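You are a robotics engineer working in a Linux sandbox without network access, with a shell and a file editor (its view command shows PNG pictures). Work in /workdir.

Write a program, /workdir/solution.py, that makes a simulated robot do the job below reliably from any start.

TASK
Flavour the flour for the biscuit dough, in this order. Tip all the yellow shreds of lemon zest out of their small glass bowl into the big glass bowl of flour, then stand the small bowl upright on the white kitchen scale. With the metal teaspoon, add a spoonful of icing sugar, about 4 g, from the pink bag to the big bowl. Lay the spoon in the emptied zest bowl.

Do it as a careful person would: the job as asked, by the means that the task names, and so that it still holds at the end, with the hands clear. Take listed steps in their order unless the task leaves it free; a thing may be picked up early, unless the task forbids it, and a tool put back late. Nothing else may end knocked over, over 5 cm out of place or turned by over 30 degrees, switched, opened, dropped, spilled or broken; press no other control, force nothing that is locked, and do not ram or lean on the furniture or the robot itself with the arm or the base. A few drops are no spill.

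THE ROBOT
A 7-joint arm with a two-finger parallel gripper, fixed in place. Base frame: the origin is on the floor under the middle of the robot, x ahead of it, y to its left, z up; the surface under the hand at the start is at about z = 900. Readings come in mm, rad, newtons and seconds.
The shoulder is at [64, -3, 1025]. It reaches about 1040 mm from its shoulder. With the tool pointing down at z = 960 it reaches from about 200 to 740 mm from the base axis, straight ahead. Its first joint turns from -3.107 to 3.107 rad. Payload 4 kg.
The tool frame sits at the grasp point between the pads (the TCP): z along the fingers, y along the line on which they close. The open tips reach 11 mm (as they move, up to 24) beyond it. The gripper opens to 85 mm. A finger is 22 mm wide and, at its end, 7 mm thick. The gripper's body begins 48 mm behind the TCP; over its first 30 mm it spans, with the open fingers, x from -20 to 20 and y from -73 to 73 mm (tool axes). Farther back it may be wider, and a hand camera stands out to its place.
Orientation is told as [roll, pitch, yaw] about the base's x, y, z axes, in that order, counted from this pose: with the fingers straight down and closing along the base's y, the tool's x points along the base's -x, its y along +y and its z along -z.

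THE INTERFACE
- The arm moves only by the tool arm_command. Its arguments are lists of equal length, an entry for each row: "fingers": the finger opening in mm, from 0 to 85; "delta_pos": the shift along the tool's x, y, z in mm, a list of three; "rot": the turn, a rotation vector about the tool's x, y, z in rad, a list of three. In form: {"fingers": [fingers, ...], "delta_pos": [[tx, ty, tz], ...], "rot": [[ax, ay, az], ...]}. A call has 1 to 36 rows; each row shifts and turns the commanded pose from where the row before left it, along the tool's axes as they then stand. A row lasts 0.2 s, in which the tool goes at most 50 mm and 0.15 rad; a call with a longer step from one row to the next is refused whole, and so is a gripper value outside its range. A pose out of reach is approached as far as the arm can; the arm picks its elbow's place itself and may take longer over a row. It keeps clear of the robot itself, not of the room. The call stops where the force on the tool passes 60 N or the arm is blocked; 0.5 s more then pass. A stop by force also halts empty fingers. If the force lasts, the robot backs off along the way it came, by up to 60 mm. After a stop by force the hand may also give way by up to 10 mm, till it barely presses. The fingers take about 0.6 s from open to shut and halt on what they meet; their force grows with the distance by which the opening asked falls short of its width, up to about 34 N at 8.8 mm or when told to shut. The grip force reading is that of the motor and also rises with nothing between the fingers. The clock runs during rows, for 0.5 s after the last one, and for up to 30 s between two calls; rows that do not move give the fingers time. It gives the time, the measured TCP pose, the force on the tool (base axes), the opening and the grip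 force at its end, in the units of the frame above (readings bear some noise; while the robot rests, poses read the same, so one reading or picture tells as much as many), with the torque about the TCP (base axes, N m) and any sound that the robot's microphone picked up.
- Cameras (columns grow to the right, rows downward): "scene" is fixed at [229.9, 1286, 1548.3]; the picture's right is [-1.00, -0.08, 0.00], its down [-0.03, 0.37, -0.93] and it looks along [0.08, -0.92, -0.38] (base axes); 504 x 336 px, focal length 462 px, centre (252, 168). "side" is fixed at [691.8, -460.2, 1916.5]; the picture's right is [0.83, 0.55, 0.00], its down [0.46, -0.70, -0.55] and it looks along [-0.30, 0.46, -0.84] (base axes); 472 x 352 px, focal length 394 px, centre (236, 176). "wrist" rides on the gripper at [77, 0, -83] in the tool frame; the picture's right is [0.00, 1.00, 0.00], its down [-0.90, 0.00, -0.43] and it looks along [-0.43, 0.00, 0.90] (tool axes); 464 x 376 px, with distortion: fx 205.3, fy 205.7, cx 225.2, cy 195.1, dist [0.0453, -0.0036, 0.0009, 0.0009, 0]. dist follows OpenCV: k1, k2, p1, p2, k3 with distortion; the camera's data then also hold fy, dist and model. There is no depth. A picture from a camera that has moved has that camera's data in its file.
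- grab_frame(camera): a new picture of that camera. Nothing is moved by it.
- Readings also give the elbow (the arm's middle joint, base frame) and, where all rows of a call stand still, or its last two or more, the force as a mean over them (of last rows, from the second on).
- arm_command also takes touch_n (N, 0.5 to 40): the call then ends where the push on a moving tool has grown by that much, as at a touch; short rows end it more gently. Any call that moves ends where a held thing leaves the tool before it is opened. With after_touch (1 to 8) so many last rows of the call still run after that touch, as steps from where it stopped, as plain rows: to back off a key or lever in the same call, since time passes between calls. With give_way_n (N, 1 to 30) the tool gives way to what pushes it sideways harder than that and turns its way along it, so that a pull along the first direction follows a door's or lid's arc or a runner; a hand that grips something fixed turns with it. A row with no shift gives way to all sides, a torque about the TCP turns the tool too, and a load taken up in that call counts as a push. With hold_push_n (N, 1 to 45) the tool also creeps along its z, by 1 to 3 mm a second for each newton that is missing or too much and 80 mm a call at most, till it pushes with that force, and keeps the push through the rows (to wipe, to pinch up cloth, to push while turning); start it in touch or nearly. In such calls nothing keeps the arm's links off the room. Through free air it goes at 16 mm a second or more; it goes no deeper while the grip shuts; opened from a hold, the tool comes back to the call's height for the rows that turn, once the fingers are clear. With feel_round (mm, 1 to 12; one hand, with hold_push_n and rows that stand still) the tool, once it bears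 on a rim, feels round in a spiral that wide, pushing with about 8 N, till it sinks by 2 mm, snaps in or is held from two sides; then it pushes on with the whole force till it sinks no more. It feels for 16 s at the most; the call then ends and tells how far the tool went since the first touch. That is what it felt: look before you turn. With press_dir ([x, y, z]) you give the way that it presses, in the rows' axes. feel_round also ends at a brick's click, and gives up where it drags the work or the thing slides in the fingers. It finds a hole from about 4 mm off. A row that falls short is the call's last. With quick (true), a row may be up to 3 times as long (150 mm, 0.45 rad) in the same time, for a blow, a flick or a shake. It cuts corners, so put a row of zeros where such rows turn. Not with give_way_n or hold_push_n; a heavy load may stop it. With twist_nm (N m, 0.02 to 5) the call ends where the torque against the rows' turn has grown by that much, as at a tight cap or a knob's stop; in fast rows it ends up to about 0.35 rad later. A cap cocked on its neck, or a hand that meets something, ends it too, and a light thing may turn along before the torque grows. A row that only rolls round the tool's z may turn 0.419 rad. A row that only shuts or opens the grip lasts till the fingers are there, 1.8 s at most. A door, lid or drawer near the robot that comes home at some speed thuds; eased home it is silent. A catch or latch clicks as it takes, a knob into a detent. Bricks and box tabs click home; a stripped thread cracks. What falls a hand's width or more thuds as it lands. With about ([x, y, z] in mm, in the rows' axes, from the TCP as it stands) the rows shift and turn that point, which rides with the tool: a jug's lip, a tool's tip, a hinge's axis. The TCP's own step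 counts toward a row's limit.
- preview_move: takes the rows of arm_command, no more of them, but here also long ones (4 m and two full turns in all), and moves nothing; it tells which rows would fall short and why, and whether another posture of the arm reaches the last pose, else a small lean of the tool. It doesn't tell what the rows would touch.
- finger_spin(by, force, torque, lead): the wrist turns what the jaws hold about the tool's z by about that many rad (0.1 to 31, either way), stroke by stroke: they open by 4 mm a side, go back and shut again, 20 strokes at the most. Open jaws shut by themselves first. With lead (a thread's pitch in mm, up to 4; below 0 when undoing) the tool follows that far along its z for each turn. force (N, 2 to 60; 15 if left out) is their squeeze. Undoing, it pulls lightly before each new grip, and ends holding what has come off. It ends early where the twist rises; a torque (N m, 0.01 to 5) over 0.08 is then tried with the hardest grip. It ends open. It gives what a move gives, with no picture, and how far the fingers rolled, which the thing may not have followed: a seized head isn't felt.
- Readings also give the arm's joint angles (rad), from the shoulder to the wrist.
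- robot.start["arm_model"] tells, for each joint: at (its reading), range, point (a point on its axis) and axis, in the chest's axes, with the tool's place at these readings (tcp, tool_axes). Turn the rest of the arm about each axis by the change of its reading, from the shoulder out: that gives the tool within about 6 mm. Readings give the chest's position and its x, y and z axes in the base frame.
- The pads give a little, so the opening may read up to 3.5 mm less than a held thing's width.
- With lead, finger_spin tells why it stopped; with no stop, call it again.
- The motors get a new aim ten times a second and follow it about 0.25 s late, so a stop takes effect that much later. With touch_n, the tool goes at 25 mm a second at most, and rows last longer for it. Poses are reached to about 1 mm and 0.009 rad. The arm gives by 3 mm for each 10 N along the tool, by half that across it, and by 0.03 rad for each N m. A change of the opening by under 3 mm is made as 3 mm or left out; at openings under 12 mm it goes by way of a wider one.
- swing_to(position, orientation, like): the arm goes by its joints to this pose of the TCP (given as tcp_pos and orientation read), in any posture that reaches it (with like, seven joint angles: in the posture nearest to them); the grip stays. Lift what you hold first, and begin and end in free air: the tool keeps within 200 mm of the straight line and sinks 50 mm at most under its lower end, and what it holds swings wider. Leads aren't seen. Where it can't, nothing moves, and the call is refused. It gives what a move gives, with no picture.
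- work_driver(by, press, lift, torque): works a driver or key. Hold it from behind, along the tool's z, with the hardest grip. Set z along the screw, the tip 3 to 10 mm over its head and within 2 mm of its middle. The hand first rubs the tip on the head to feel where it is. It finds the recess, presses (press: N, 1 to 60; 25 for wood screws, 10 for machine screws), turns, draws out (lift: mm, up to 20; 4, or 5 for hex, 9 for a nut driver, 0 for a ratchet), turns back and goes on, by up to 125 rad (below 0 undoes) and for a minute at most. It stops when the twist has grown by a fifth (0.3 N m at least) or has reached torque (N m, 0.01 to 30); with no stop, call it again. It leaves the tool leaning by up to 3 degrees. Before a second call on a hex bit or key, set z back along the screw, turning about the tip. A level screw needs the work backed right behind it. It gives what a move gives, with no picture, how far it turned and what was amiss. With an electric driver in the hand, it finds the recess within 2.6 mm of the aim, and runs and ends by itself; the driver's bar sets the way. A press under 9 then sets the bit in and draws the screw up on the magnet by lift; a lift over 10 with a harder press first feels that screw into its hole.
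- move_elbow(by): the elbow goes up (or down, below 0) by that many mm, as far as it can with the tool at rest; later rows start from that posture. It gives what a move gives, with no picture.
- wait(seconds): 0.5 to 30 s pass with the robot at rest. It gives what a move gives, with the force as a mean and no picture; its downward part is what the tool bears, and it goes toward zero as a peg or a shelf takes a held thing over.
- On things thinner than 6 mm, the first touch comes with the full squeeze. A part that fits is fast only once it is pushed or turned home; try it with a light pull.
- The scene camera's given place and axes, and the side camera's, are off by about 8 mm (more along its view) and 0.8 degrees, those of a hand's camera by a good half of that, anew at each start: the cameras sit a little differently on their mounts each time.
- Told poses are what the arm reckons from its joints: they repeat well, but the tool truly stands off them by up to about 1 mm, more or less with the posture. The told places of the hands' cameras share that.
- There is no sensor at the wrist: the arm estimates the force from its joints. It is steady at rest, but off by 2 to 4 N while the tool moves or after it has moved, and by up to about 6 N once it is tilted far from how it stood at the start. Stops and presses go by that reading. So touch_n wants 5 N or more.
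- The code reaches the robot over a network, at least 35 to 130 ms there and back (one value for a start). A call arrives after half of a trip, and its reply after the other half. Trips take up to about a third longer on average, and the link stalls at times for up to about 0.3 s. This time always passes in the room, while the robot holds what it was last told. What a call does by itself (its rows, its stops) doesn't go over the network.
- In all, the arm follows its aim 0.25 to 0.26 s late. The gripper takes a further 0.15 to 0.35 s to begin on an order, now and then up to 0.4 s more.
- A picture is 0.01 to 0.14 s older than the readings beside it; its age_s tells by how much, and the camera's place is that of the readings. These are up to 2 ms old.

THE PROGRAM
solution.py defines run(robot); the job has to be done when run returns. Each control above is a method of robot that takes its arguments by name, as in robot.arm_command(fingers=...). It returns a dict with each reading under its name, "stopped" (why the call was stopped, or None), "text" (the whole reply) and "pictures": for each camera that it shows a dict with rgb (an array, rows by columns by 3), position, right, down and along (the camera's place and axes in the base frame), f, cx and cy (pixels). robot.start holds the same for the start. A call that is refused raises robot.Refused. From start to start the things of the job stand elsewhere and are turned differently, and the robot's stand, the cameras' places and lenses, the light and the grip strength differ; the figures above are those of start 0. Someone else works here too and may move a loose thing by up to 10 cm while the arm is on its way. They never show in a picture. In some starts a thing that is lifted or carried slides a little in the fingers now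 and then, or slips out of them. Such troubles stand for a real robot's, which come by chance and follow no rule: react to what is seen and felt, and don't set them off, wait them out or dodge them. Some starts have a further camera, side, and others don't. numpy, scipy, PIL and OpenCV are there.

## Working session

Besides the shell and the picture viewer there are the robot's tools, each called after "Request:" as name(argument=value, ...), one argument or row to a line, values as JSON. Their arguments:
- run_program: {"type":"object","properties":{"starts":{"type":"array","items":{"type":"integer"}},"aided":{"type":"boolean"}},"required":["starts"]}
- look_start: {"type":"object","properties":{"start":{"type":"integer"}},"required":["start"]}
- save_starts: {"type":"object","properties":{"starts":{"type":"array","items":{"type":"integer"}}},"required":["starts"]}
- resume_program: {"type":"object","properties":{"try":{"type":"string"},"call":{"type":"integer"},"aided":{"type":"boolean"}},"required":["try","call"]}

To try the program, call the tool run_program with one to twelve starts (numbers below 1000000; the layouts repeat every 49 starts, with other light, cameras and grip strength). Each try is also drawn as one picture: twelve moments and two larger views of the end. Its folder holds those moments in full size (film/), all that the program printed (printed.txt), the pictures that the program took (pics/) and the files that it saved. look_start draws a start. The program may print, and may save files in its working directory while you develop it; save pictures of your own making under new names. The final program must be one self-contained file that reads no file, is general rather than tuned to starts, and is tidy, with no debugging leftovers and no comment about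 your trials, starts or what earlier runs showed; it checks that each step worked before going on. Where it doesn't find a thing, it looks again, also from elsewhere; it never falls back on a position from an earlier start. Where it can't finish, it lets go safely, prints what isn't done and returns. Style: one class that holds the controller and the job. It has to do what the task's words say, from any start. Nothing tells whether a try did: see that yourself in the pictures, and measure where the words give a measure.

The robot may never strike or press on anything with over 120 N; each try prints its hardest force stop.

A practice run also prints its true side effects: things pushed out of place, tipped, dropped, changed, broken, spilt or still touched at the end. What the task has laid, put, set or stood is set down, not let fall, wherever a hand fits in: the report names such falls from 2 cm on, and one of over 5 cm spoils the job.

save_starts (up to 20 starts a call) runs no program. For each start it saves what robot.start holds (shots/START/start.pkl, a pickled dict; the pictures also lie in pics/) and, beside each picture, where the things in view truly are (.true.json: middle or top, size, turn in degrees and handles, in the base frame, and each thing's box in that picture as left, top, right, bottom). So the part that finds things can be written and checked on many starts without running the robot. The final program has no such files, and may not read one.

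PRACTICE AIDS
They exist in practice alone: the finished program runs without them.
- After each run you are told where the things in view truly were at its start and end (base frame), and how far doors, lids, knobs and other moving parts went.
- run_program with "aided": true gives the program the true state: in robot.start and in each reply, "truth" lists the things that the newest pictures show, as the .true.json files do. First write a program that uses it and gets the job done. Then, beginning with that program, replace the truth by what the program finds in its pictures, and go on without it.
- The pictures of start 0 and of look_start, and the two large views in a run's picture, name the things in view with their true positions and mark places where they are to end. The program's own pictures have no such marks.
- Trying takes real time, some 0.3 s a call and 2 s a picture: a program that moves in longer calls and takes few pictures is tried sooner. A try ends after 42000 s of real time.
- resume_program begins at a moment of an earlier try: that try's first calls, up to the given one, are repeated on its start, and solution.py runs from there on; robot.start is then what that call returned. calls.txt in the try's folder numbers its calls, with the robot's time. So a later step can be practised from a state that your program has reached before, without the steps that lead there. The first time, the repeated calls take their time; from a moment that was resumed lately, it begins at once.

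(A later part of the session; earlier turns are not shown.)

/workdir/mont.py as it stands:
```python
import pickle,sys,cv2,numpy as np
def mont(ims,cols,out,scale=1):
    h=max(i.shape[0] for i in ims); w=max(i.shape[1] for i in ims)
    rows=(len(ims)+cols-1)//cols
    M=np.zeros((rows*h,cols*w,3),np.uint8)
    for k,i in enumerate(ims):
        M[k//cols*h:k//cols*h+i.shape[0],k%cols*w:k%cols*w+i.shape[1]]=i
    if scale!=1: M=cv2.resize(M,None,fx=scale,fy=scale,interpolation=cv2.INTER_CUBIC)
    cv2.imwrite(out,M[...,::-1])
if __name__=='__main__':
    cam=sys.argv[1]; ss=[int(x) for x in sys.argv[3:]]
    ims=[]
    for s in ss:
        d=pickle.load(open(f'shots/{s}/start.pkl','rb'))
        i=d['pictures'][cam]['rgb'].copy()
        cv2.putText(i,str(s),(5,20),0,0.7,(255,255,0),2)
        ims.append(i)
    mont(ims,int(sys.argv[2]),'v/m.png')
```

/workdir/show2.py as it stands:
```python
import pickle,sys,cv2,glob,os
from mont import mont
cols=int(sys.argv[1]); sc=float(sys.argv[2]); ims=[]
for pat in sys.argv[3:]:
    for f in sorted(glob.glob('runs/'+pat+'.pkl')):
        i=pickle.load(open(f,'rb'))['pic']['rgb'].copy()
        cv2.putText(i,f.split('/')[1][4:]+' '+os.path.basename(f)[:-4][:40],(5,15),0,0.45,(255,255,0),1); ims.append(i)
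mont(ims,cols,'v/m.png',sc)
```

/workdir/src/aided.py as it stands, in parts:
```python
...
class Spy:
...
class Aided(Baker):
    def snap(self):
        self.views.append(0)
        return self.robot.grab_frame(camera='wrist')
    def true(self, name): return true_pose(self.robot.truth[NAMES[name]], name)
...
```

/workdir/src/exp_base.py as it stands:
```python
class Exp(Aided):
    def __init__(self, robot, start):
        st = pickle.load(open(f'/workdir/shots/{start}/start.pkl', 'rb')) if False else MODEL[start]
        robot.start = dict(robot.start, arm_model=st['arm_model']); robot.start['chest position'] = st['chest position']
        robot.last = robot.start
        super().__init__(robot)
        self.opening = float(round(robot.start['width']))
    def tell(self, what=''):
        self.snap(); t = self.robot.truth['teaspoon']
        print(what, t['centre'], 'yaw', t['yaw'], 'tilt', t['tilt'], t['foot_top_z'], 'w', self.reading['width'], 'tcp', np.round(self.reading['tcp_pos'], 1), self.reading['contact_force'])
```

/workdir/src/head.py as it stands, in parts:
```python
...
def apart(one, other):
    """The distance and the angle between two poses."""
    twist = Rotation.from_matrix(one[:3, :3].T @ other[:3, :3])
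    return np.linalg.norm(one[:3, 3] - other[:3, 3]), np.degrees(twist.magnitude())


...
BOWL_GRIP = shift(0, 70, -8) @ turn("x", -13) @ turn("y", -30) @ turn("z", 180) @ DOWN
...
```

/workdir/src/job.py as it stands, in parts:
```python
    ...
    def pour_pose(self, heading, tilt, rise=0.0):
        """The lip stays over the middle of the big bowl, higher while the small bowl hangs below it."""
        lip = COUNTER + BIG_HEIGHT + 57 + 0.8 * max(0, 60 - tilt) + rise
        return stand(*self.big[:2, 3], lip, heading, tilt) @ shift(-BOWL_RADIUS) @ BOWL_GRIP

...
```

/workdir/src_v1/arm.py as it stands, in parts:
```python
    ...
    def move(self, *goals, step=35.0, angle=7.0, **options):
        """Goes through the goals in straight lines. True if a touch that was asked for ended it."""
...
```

View /workdir/v/m.png

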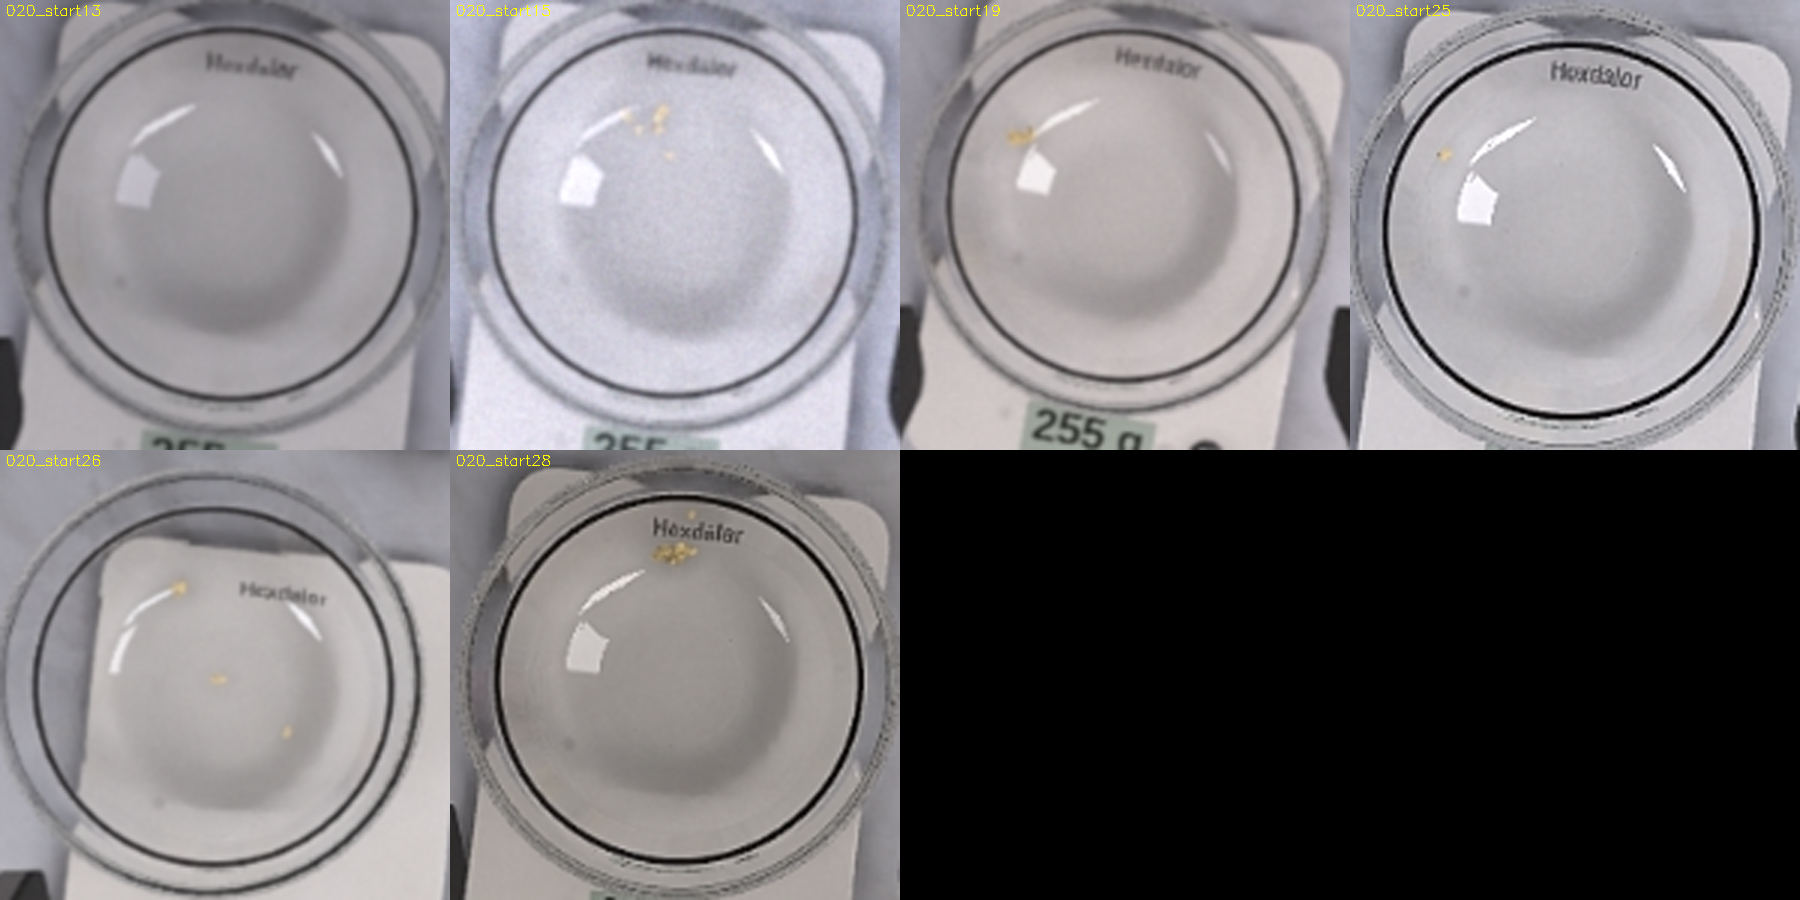

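```bash
cd /workdir && cat runs/020_start28/log.txt | sed -n 15,45p | cut -c1-220; cat mkexp.py; cat e1.py; sed -n 25,40p runs/020_start28/calls.txt | cut -c1-200
```

```text
22 arm_c t34 [269.  71. 957.] F [-0.7, -1.9, 0.9] w 42.0 q [ 1.59 -0.78  1.34  2.32  0.24  0.96 -1.42]    tip_zest/take_bowl/move
24 arm_c t36 [269.  71. 958.] F [0.0, -2.4, 1.6] w 6.3 q [ 1.59 -0.79  1.34  2.32  0.24  0.96 -1.42]    tip_zest/take_bowl/fingers/move
25 arm_c t38 [269.  70. 972.] F [0.4, -1.7, -2.2] w 6.1 q [ 1.57 -0.77  1.29  2.29  0.21  1.01 -1.42]    tip_zest/take_bowl/move
26 arm_c t40 [ 269.   70. 1115.] F [0.0, 0.3, -3.6] w 6.1 q [ 1.44 -0.69  0.96  1.93  0.03  1.42 -1.52]    tip_zest/take_bowl/move
27 arm_c t44 [ 410. -205. 1115.] F [-0.7, 0.2, -3.0] w 6.1 q [ 1.5  -0.87  1.45  1.36  0.34  1.65 -1.44]    tip_zest/move
29 arm_c t51 [ 410.  -85. 1135.] F [-1.6, -0.2, -0.8] w 6.1 q [ 1.27  0.81  0.93  2.18  1.12  1.34 -2.39]    tip_zest/move
30 arm_c t52 [ 410.  -82. 1132.] F [-1.4, -0.5, -1.5] w 6.1 q [ 1.26  0.87  0.92  2.18  1.12  1.34 -2.43]    tip_zest/move
31 arm_c t55 [ 411.  -82. 1132.] F [-1.8, -0.4, -2.1] w 6.1 q [ 1.26  0.87  0.93  2.18  1.12  1.34 -2.43]    tip_zest/move
32 arm_c t60 [ 410. -205. 1115.] F [1.2, -1.7, -2.4] w 6.1 q [ 1.49 -0.86  1.46  1.37  0.32  1.64 -1.42]    tip_zest/move
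33 arm_c t64 [ 566.  136. 1116.] F [-0.7, -1.4, -2.8] w 6.1 q [ 1.4   0.28  1.42  1.69 -0.43  0.86 -2.44]    stand_bowl/move
35 arm_c t67 [ 618.  166. 1007.] F [-0.3, -0.4, -3.1] w 6.1 q [ 1.07  0.5   1.08  1.76 -0.75  0.64 -2.23]    stand_bowl/set_bowl_down/move
36 arm_c t71 [618. 166. 976.] F [-0.1, 1.3, -1.5] w 6.1 q [ 1.02  0.52  1.    1.82 -0.82  0.55 -2.16]  stopped in row 19: the force on the tool changed by as much   stand_bowl/set_bowl_down/move
37 arm_c t73 [618. 165. 975.] F [-0.2, 0.4, -0.8] w 34.0 q [ 1.01  0.52  1.    1.81 -0.82  0.56 -2.16]    stand_bowl/set_bowl_down/let_go/fingers/move
38 arm_c t75 [ 618.  165. 1035.] F [-1.1, -1.0, -1.0] w 34.0 q [ 1.1   0.48  1.13  1.7  -0.68  0.72 -2.29]    stand_bowl/set_bowl_down/withdraw/move
39 arm_c t77 [ 618.  164. 1035.] F [-1.0, -1.2, -1.1] w 85.3 q [ 1.1   0.48  1.13  1.7  -0.68  0.72 -2.29]    stand_bowl/locate/fingers/move
40 arm_c t78 [ 618.  165. 1120.] F [-0.3, -0.3, -1.8] w 85.3 q [ 1.13  0.3   1.16  1.67 -0.67  0.74 -2.29]    stand_bowl/locate/look_from/begin/rise/move
41 swing t82 [ 616.  137. 1120.] F [-1.0, -0.3, -0.9] w 85.3 q [ 0.64  0.24  0.56  1.55 -0.32  0.83 -1.16]    stand_bowl/locate/look_from/begin/swing
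42 swing t86 [ 619.  100. 1120.] F [-0.6, -0.5, -1.3] w 85.3 q [ 0.22  0.25  0.05  1.46 -0.    0.92 -0.01]    stand_bowl/locate/look_from/begin/swing
43 arm_c t87 [ 619.  100. 1082.] F [-0.2, 0.3, -0.8] w 85.3 q [ 0.18  0.31 -0.01  1.47  0.01  0.92 -0.02]    stand_bowl/locate/look_from/begin/move
45 arm_c t88 [ 619.  101. 1121.] F [-0.3, 0.4, -1.2] w 85.3 q [ 0.17  0.25 -0.01  1.45  0.01  0.92 -0.02]    add_sugar/locate/look_from/begin/rise/move
46 swing t90 [ 447. -122. 1192.] F [-0.5, -1.5, -1.7] w 85.3 q [-0.32 -0.1   0.    1.58 -0.03  1.22  0.06]    add_sugar/locate/look_from/begin/swing
48 swing t93 [ 377. -315. 1142.] F [0.0, 0.8, -0.6] w 85.3 q [-0.55 -0.    0.28  1.65 -0.07  1.06  0.15] like [-0.85  0.   -0.03  1.64 -0.06  1.05  0.15]   add_sugar/locate/look_from/begin/swing
50 swing t96 [ 474.   39. 1141.] F [-0.2, -1.1, -0.7] w 85.3 q [ 0.13 -0.06  0.05  1.7  -0.01  1.08  0.  ]    add_sugar/take_spoon/locate/look_from/begin/swing
51 swing t99 [ 408.  420. 1120.] F [0.3, 0.1, -1.4] w 85.3 q [ 0.88  0.18 -0.02  1.56  0.06  0.86 -0.14]    add_sugar/take_spoon/locate/look_from/begin/swing
52 arm_c t100 [ 408.  420. 1062.] F [1.2, 0.4, -1.8] w 85.3 q [ 0.88  0.27 -0.02  1.59  0.07  0.84 -0.14]    add_sugar/take_spoon/locate/look_from/begin/move
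54 arm_c t102 [ 408.  420. 1062.] F [1.3, 0.3, -1.7] w 24.8 q [ 0.88  0.27 -0.02  1.59  0.07  0.84 -0.14]    add_sugar/take_spoon/fingers/move
55 arm_c t103 [ 408.  419. 1120.] F [-0.5, -0.5, -0.9] w 24.8 q [ 0.87  0.18 -0.03  1.57  0.07  0.86 -0.14]    add_sugar/take_spoon/begin/rise/move
56 swing t105 [ 357.  417. 1120.] F [1.3, -0.2, -0.3] w 24.8 q [ 1.17  0.14  0.17  1.58  0.13  0.96 -0.73]    add_sugar/take_spoon/begin/swing
57 arm_c t107 [357. 417. 970.] F [-0.9, -0.8, -0.5] w 24.8 q [ 1.15  0.41  0.15  1.63  0.13  0.91 -0.74]    add_sugar/take_spoon/begin/move
59 arm_c t108 [357. 416. 940.] F [-0.5, 0.0, -1.0] w 24.8 q [ 1.15  0.44  0.15  1.69  0.13  0.82 -0.76]    add_sugar/take_spoon/move
60 arm_c t112 [357. 417. 926.] F [-1.3, -0.4, -0.4] w 24.8 q [ 1.15  0.46  0.15  1.7   0.13  0.78 -0.77]  stopped in row 13: the force on the tool changed by as much   add_sugar/take_spoon/move
import sys,pickle,numpy as np
M={}
for s in map(int,sys.argv[2:]):
    st=pickle.load(open(f'shots/{s}/start.pkl','rb')); M[s]={'arm_model':{k:np.array(v).tolist() for k,v in st['arm_model'].items()},'chest position':list(map(float,st['chest position']))}
src=''.join(open('src/'+f).read() for f in ('head.py','arm.py','job.py','aided.py'))
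open('solution.py','w').write(src+f'\nMODEL={M!r}\n'+open('src/exp_base.py').read()+open(sys.argv[1]).read())
def run(robot):
    b = Exp(Spy(robot), 34)
    b.tell('before')
    b.spoon = b.true('spoon')
    b.fingers(0)
    for u in (-102,):
        press = b.spoon @ shift(u, 0, -SPOON_EDGE) @ turn('y', -8) @ DOWN @ shift(z=-24)
        b.move(shift(z=16) @ press, step=15)
        b.tell('over')
        print(b.move(shift(z=-3) @ press, step=1.5, touch_n=6))
        b.tell('pressed')
        b.withdraw(20)
        b.tell('after')
    b.spoon = b.true('spoon')
    b.fingers(24)
    grasp = b.spoon @ b.spoon_hold(15)
    b.move(shift(z=14) @ grasp, step=15)
    b.move(shift(z=-5) @ grasp, step=1.5, touch_n=5)
    b.move(shift(z=0.5) @ b.pose)
    b.fingers(0)
    b.move(shift(z=20) @ b.pose, step=8)
    b.tell('lifted')
25 37.6 s arm_command
26 39.8 s arm_command
27 43.5 s arm_command
28 43.6 s grab_frame
29 51.4 s arm_command
30 52.2 s arm_command
31 55.4 s arm_command
32 60.4 s arm_command
33 64.2 s arm_command
34 64.4 s grab_frame
35 66.9 s arm_command
36 71.2 s arm_command
37 73.1 s arm_command
38 74.8 s arm_command
39 76.8 s arm_command
40 78.0 s arm_command
```

```bash
cd /workdir && cat src/exp_base.py; cat > e1.py <<'E'
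def run(robot):
    b = Exp(Spy(robot), 28)
    b.opening = 0.0; b.held = 'bowl'
    b.snap()
    b.big = b.true('big')
    rim = b.pose @ np.linalg.inv(BOWL_GRIP)
    pouring = min(range(45, 136, 15), key=lambda h: apart(b.pour_pose(h, 136), b.pose)[1])
    print(pouring, apart(b.pour_pose(pouring, 136), b.pose))
    b.robot.wait(seconds=3); b.snap()
    for k in range(2):
        shake = [b.pour_pose(pouring, 136, rise) for rise in (35, 35, -10, -10) * 6 + (0,)]
        b.move(*shake, step=60, quick=True); b.snap()
    b.move(b.pour_pose(pouring, 155), angle=4); b.snap()
    print(np.round(b.reading['joint angles'], 2))
    shake = [b.pour_pose(pouring, 155, rise) for rise in (35, 35, -10, -10) * 3 + (0,)]
    b.move(*shake, step=60, quick=True); b.snap()
    shake = [b.pour_pose(pouring, 155, rise) for rise in (80, 80, -10, -10) * 3 + (0,)]
    b.move(*shake, step=120, quick=True); b.snap()
    b.move(*[b.pour_pose(pouring, t) for t in (136,120,100,80,60,40,20,0)]); b.snap()
E
python mkexp.py e1.py 28
```

```text
class Exp(Aided):
    def __init__(self, robot, start):
        st = pickle.load(open(f'/workdir/shots/{start}/start.pkl', 'rb')) if False else MODEL[start]
        robot.start = dict(robot.start, arm_model=st['arm_model']); robot.start['chest position'] = st['chest position']
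        robot.last = robot.start
        super().__init__(robot)
        self.opening = float(round(robot.start['width']))
    def tell(self, what=''):
        self.snap(); t = self.robot.truth['teaspoon']
        print(what, t['centre'], 'yaw', t['yaw'], 'tilt', t['tilt'], t['foot_top_z'], 'w', self.reading['width'], 'tcp', np.round(self.reading['tcp_pos'], 1), self.reading['contact_force'])
```

Request:
resume_program(
  try="020_start28",
  call=31,
  aided=true,
)

```text
start 28: the program crashed; ended at 75 s after 10 calls; force stops 0; side effects: zest bowl tipped; zest bowl is still touched; picture: runs/023_start28/film.png
truly, at the start (base frame, mm): zest bowl middle [330.0, 105.0, 933.0], turned 3.0 degrees; glass mixing bowl middle [480.0, -130.0, 959.0], turned -90.0 degrees; kitchen scale pan top [653.0, 106.0, 918.0], turned -87.0 degrees; teaspoon middle [388.0, 428.0, 907.0], turned 20.0 degrees; bag of icing sugar middle [403.0, -337.0, 969.0], turned -172.0 degrees
truly, at the end (base frame, mm): zest bowl middle [475.0, -83.0, 1144.0], turned 21.0 degrees; glass mixing bowl middle [480.0, -130.0, 959.0], turned -90.0 degrees; kitchen scale pan top [653.0, 106.0, 918.0], turned -87.0 degrees; teaspoon middle [388.0, 428.0, 907.0], turned 20.0 degrees; bag of icing sugar middle [403.0, -337.0, 969.0], turned -172.0 degrees; kitchen scale tare button middle [552.0, 45.0, 919.0], slid to -0.0 (shut 0.0, open 2.0); kitchen scale middle [635.0, 105.0, 909.0], turned -87.0 degrees
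truly, parts that move: kitchen scale tare button slides from 0 (shut) to 2 (open) mm: -0 at the start, -0 to -0 on the way, -0 at the end; top baking unit drawer slides from 0 (shut) to 475 (open) mm: 0 at the start, 0 to 0 on the way, 0 at the end
90 (np.float64(0.8927869730698541), np.float64(0.3516670560024588))
[ 1.19  1.23  0.88  2.2   1.12  1.39 -2.59]
Traceback (most recent call last):
  File "solution.py", line 708, in run
    b.move(*shake, step=60, quick=True); b.snap()
    ~~~~~~^^^^^^^^^^^^^^^^^^^^^^^^^^^^^
  File "solution.py", line 225, in move
    raise RuntimeError(why or "a pose was out of reach")
RuntimeError: stopped in row 5: the arm was blocked (hand on something outside); the commanded pose is now the measured one
```

```bash
cd /workdir; ls runs/023_start28; cat runs/023_start28/log.txt | cut -c1-200; python show2.py 3 1.4 '023_start28/0*'
```

```text
001__run_module_as_main.pkl
003__run_module_as_main.pkl
005__run_module_as_main.pkl
007__run_module_as_main.pkl
009__run_module_as_main.pkl
calls.txt
film
film.png
log.txt
pics
printed.txt
solution.py
2 wait t59 [ 411.  -82. 1133.] F [-1.8, -0.5, -1.9] w 6.3 q [ 1.26  0.87  0.93  2.18  1.12  1.34 -2.42]    _run_module_as_main
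4 arm_c t65 [ 410.  -82. 1133.] F [-1.6, 0.5, -1.0] w 6.3 q [ 1.26  0.88  0.94  2.18  1.12  1.34 -2.42]    _run_module_as_main/move
6 arm_c t71 [ 410.  -82. 1134.] F [-1.3, 0.9, -2.6] w 6.3 q [ 1.26  0.88  0.93  2.18  1.12  1.35 -2.42]    _run_module_as_main/move
8 arm_c t72 [ 410.  -66. 1114.] F [-1.8, -0.2, -0.5] w 6.1 q [ 1.19  1.23  0.88  2.2   1.12  1.39 -2.59]    _run_module_as_main/move
10 arm_c t75 [ 406.  -68. 1123.] F [-1.5, 0.2, -2.2] w 6.3 q [ 1.19  1.2   0.9   2.21  1.13  1.39 -2.59]  stopped in row 5: the arm was blocked (hand on something out  _run_module_as_main/move
```

View /workdir/v/m.png

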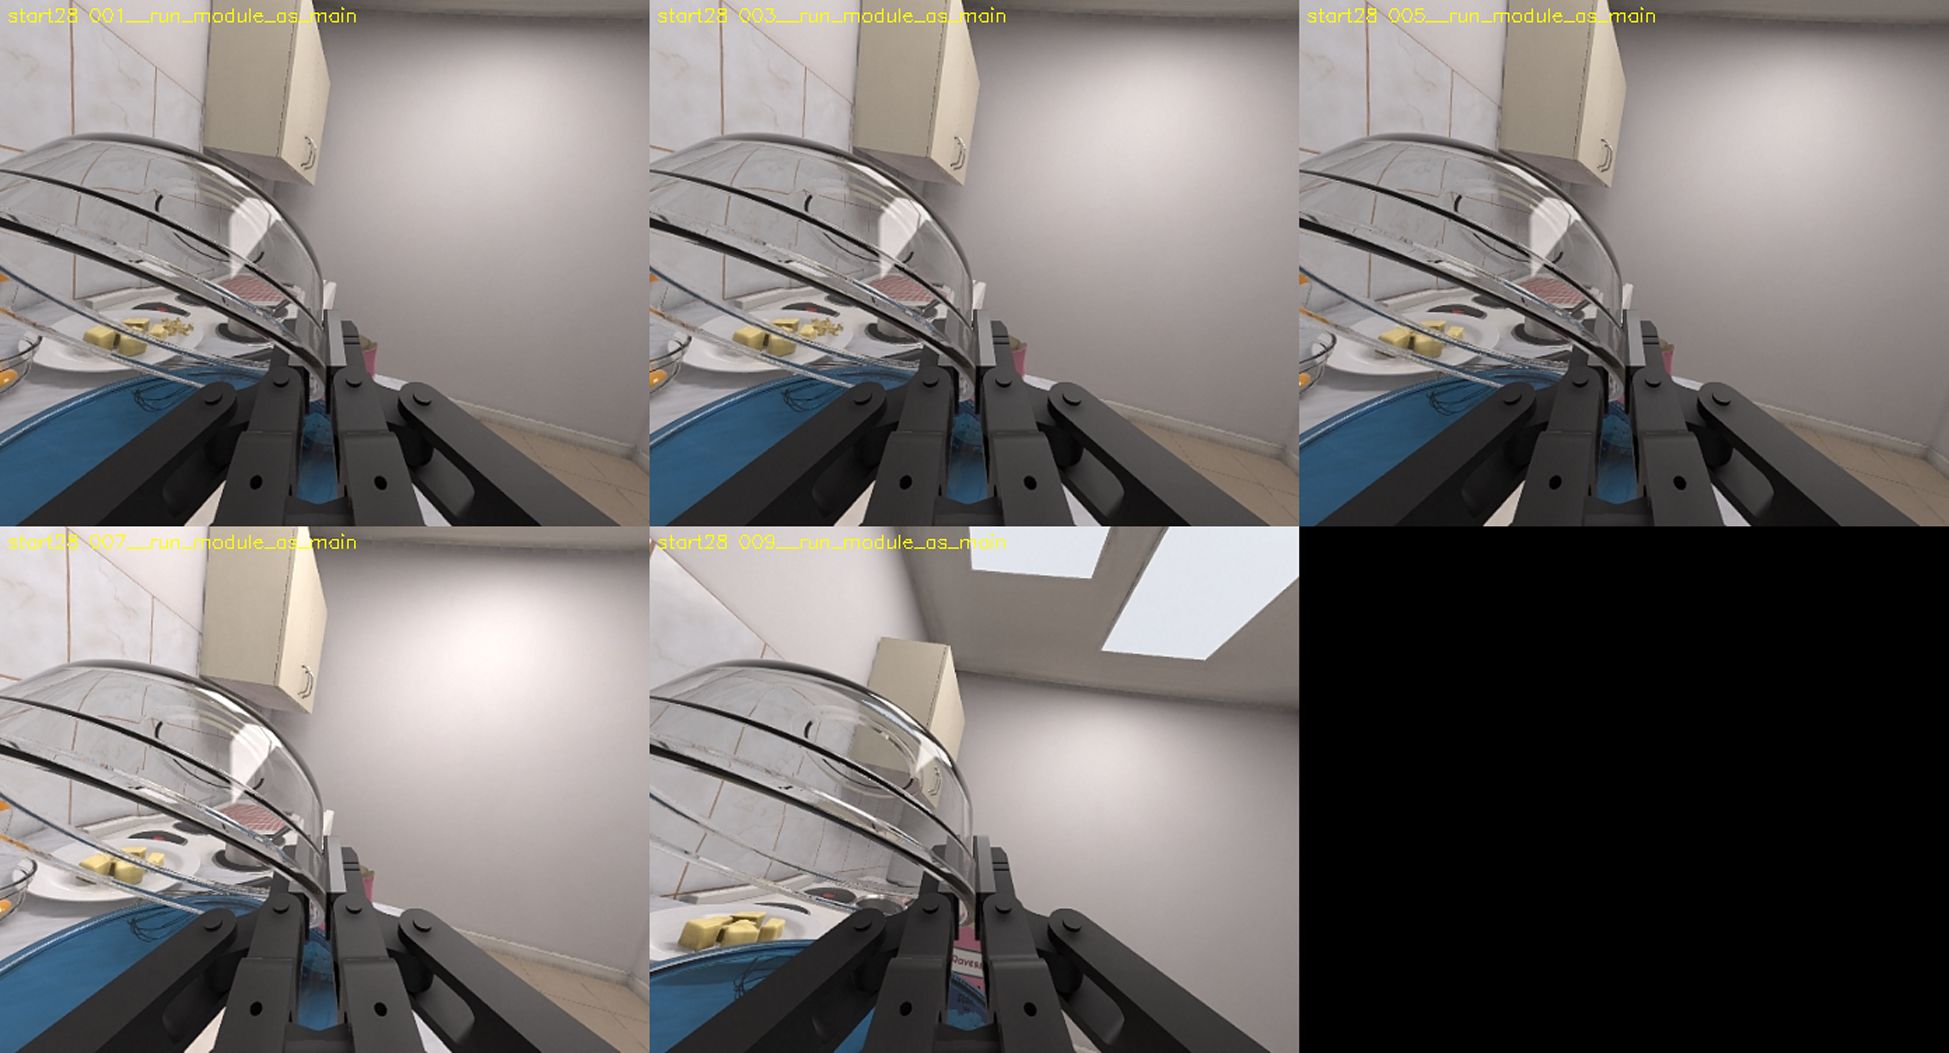

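```bash
cd /workdir && python show2.py 4 1 '020_start26/05*' '020_start26/06[25]*' '020_start26/07[5]*' '020_start26/08*' '020_start26/09*' '020_start26/10[15]*' '020_start13/1[4-9]*'; ls runs/020_start13 | tail -22
```

```text
096_lay_spoon.extra.scoop.pkl
105_lay_spoon.extra.lcd.look_from=lcd.pkl
108_lay_spoon.extra.scoop.confirm.recheck=bag.pkl
109_lay_spoon.extra.scoop.gauge_spoon.pkl
111_lay_spoon.extra.scoop.pkl
116_lay_spoon.extra.scoop.pkl
125_lay_spoon.extra.lcd.look_from=lcd.pkl
128_lay_spoon.extra.scoop.confirm.recheck=bag.pkl
129_lay_spoon.extra.scoop.gauge_spoon.pkl
131_lay_spoon.extra.scoop.pkl
136_lay_spoon.extra.scoop.pkl
145_lay_spoon.extra.lcd.look_from=lcd.pkl
149_lay_spoon.lay_spoon.confirm.recheck=bowl.pkl
150_lay_spoon.lay_spoon.gauge_spoon.pkl
160_lay_spoon.lay_spoon.locate.look_from=bowl.pkl
calls.txt
film
film.png
log.txt
pics
printed.txt
solution.py
```

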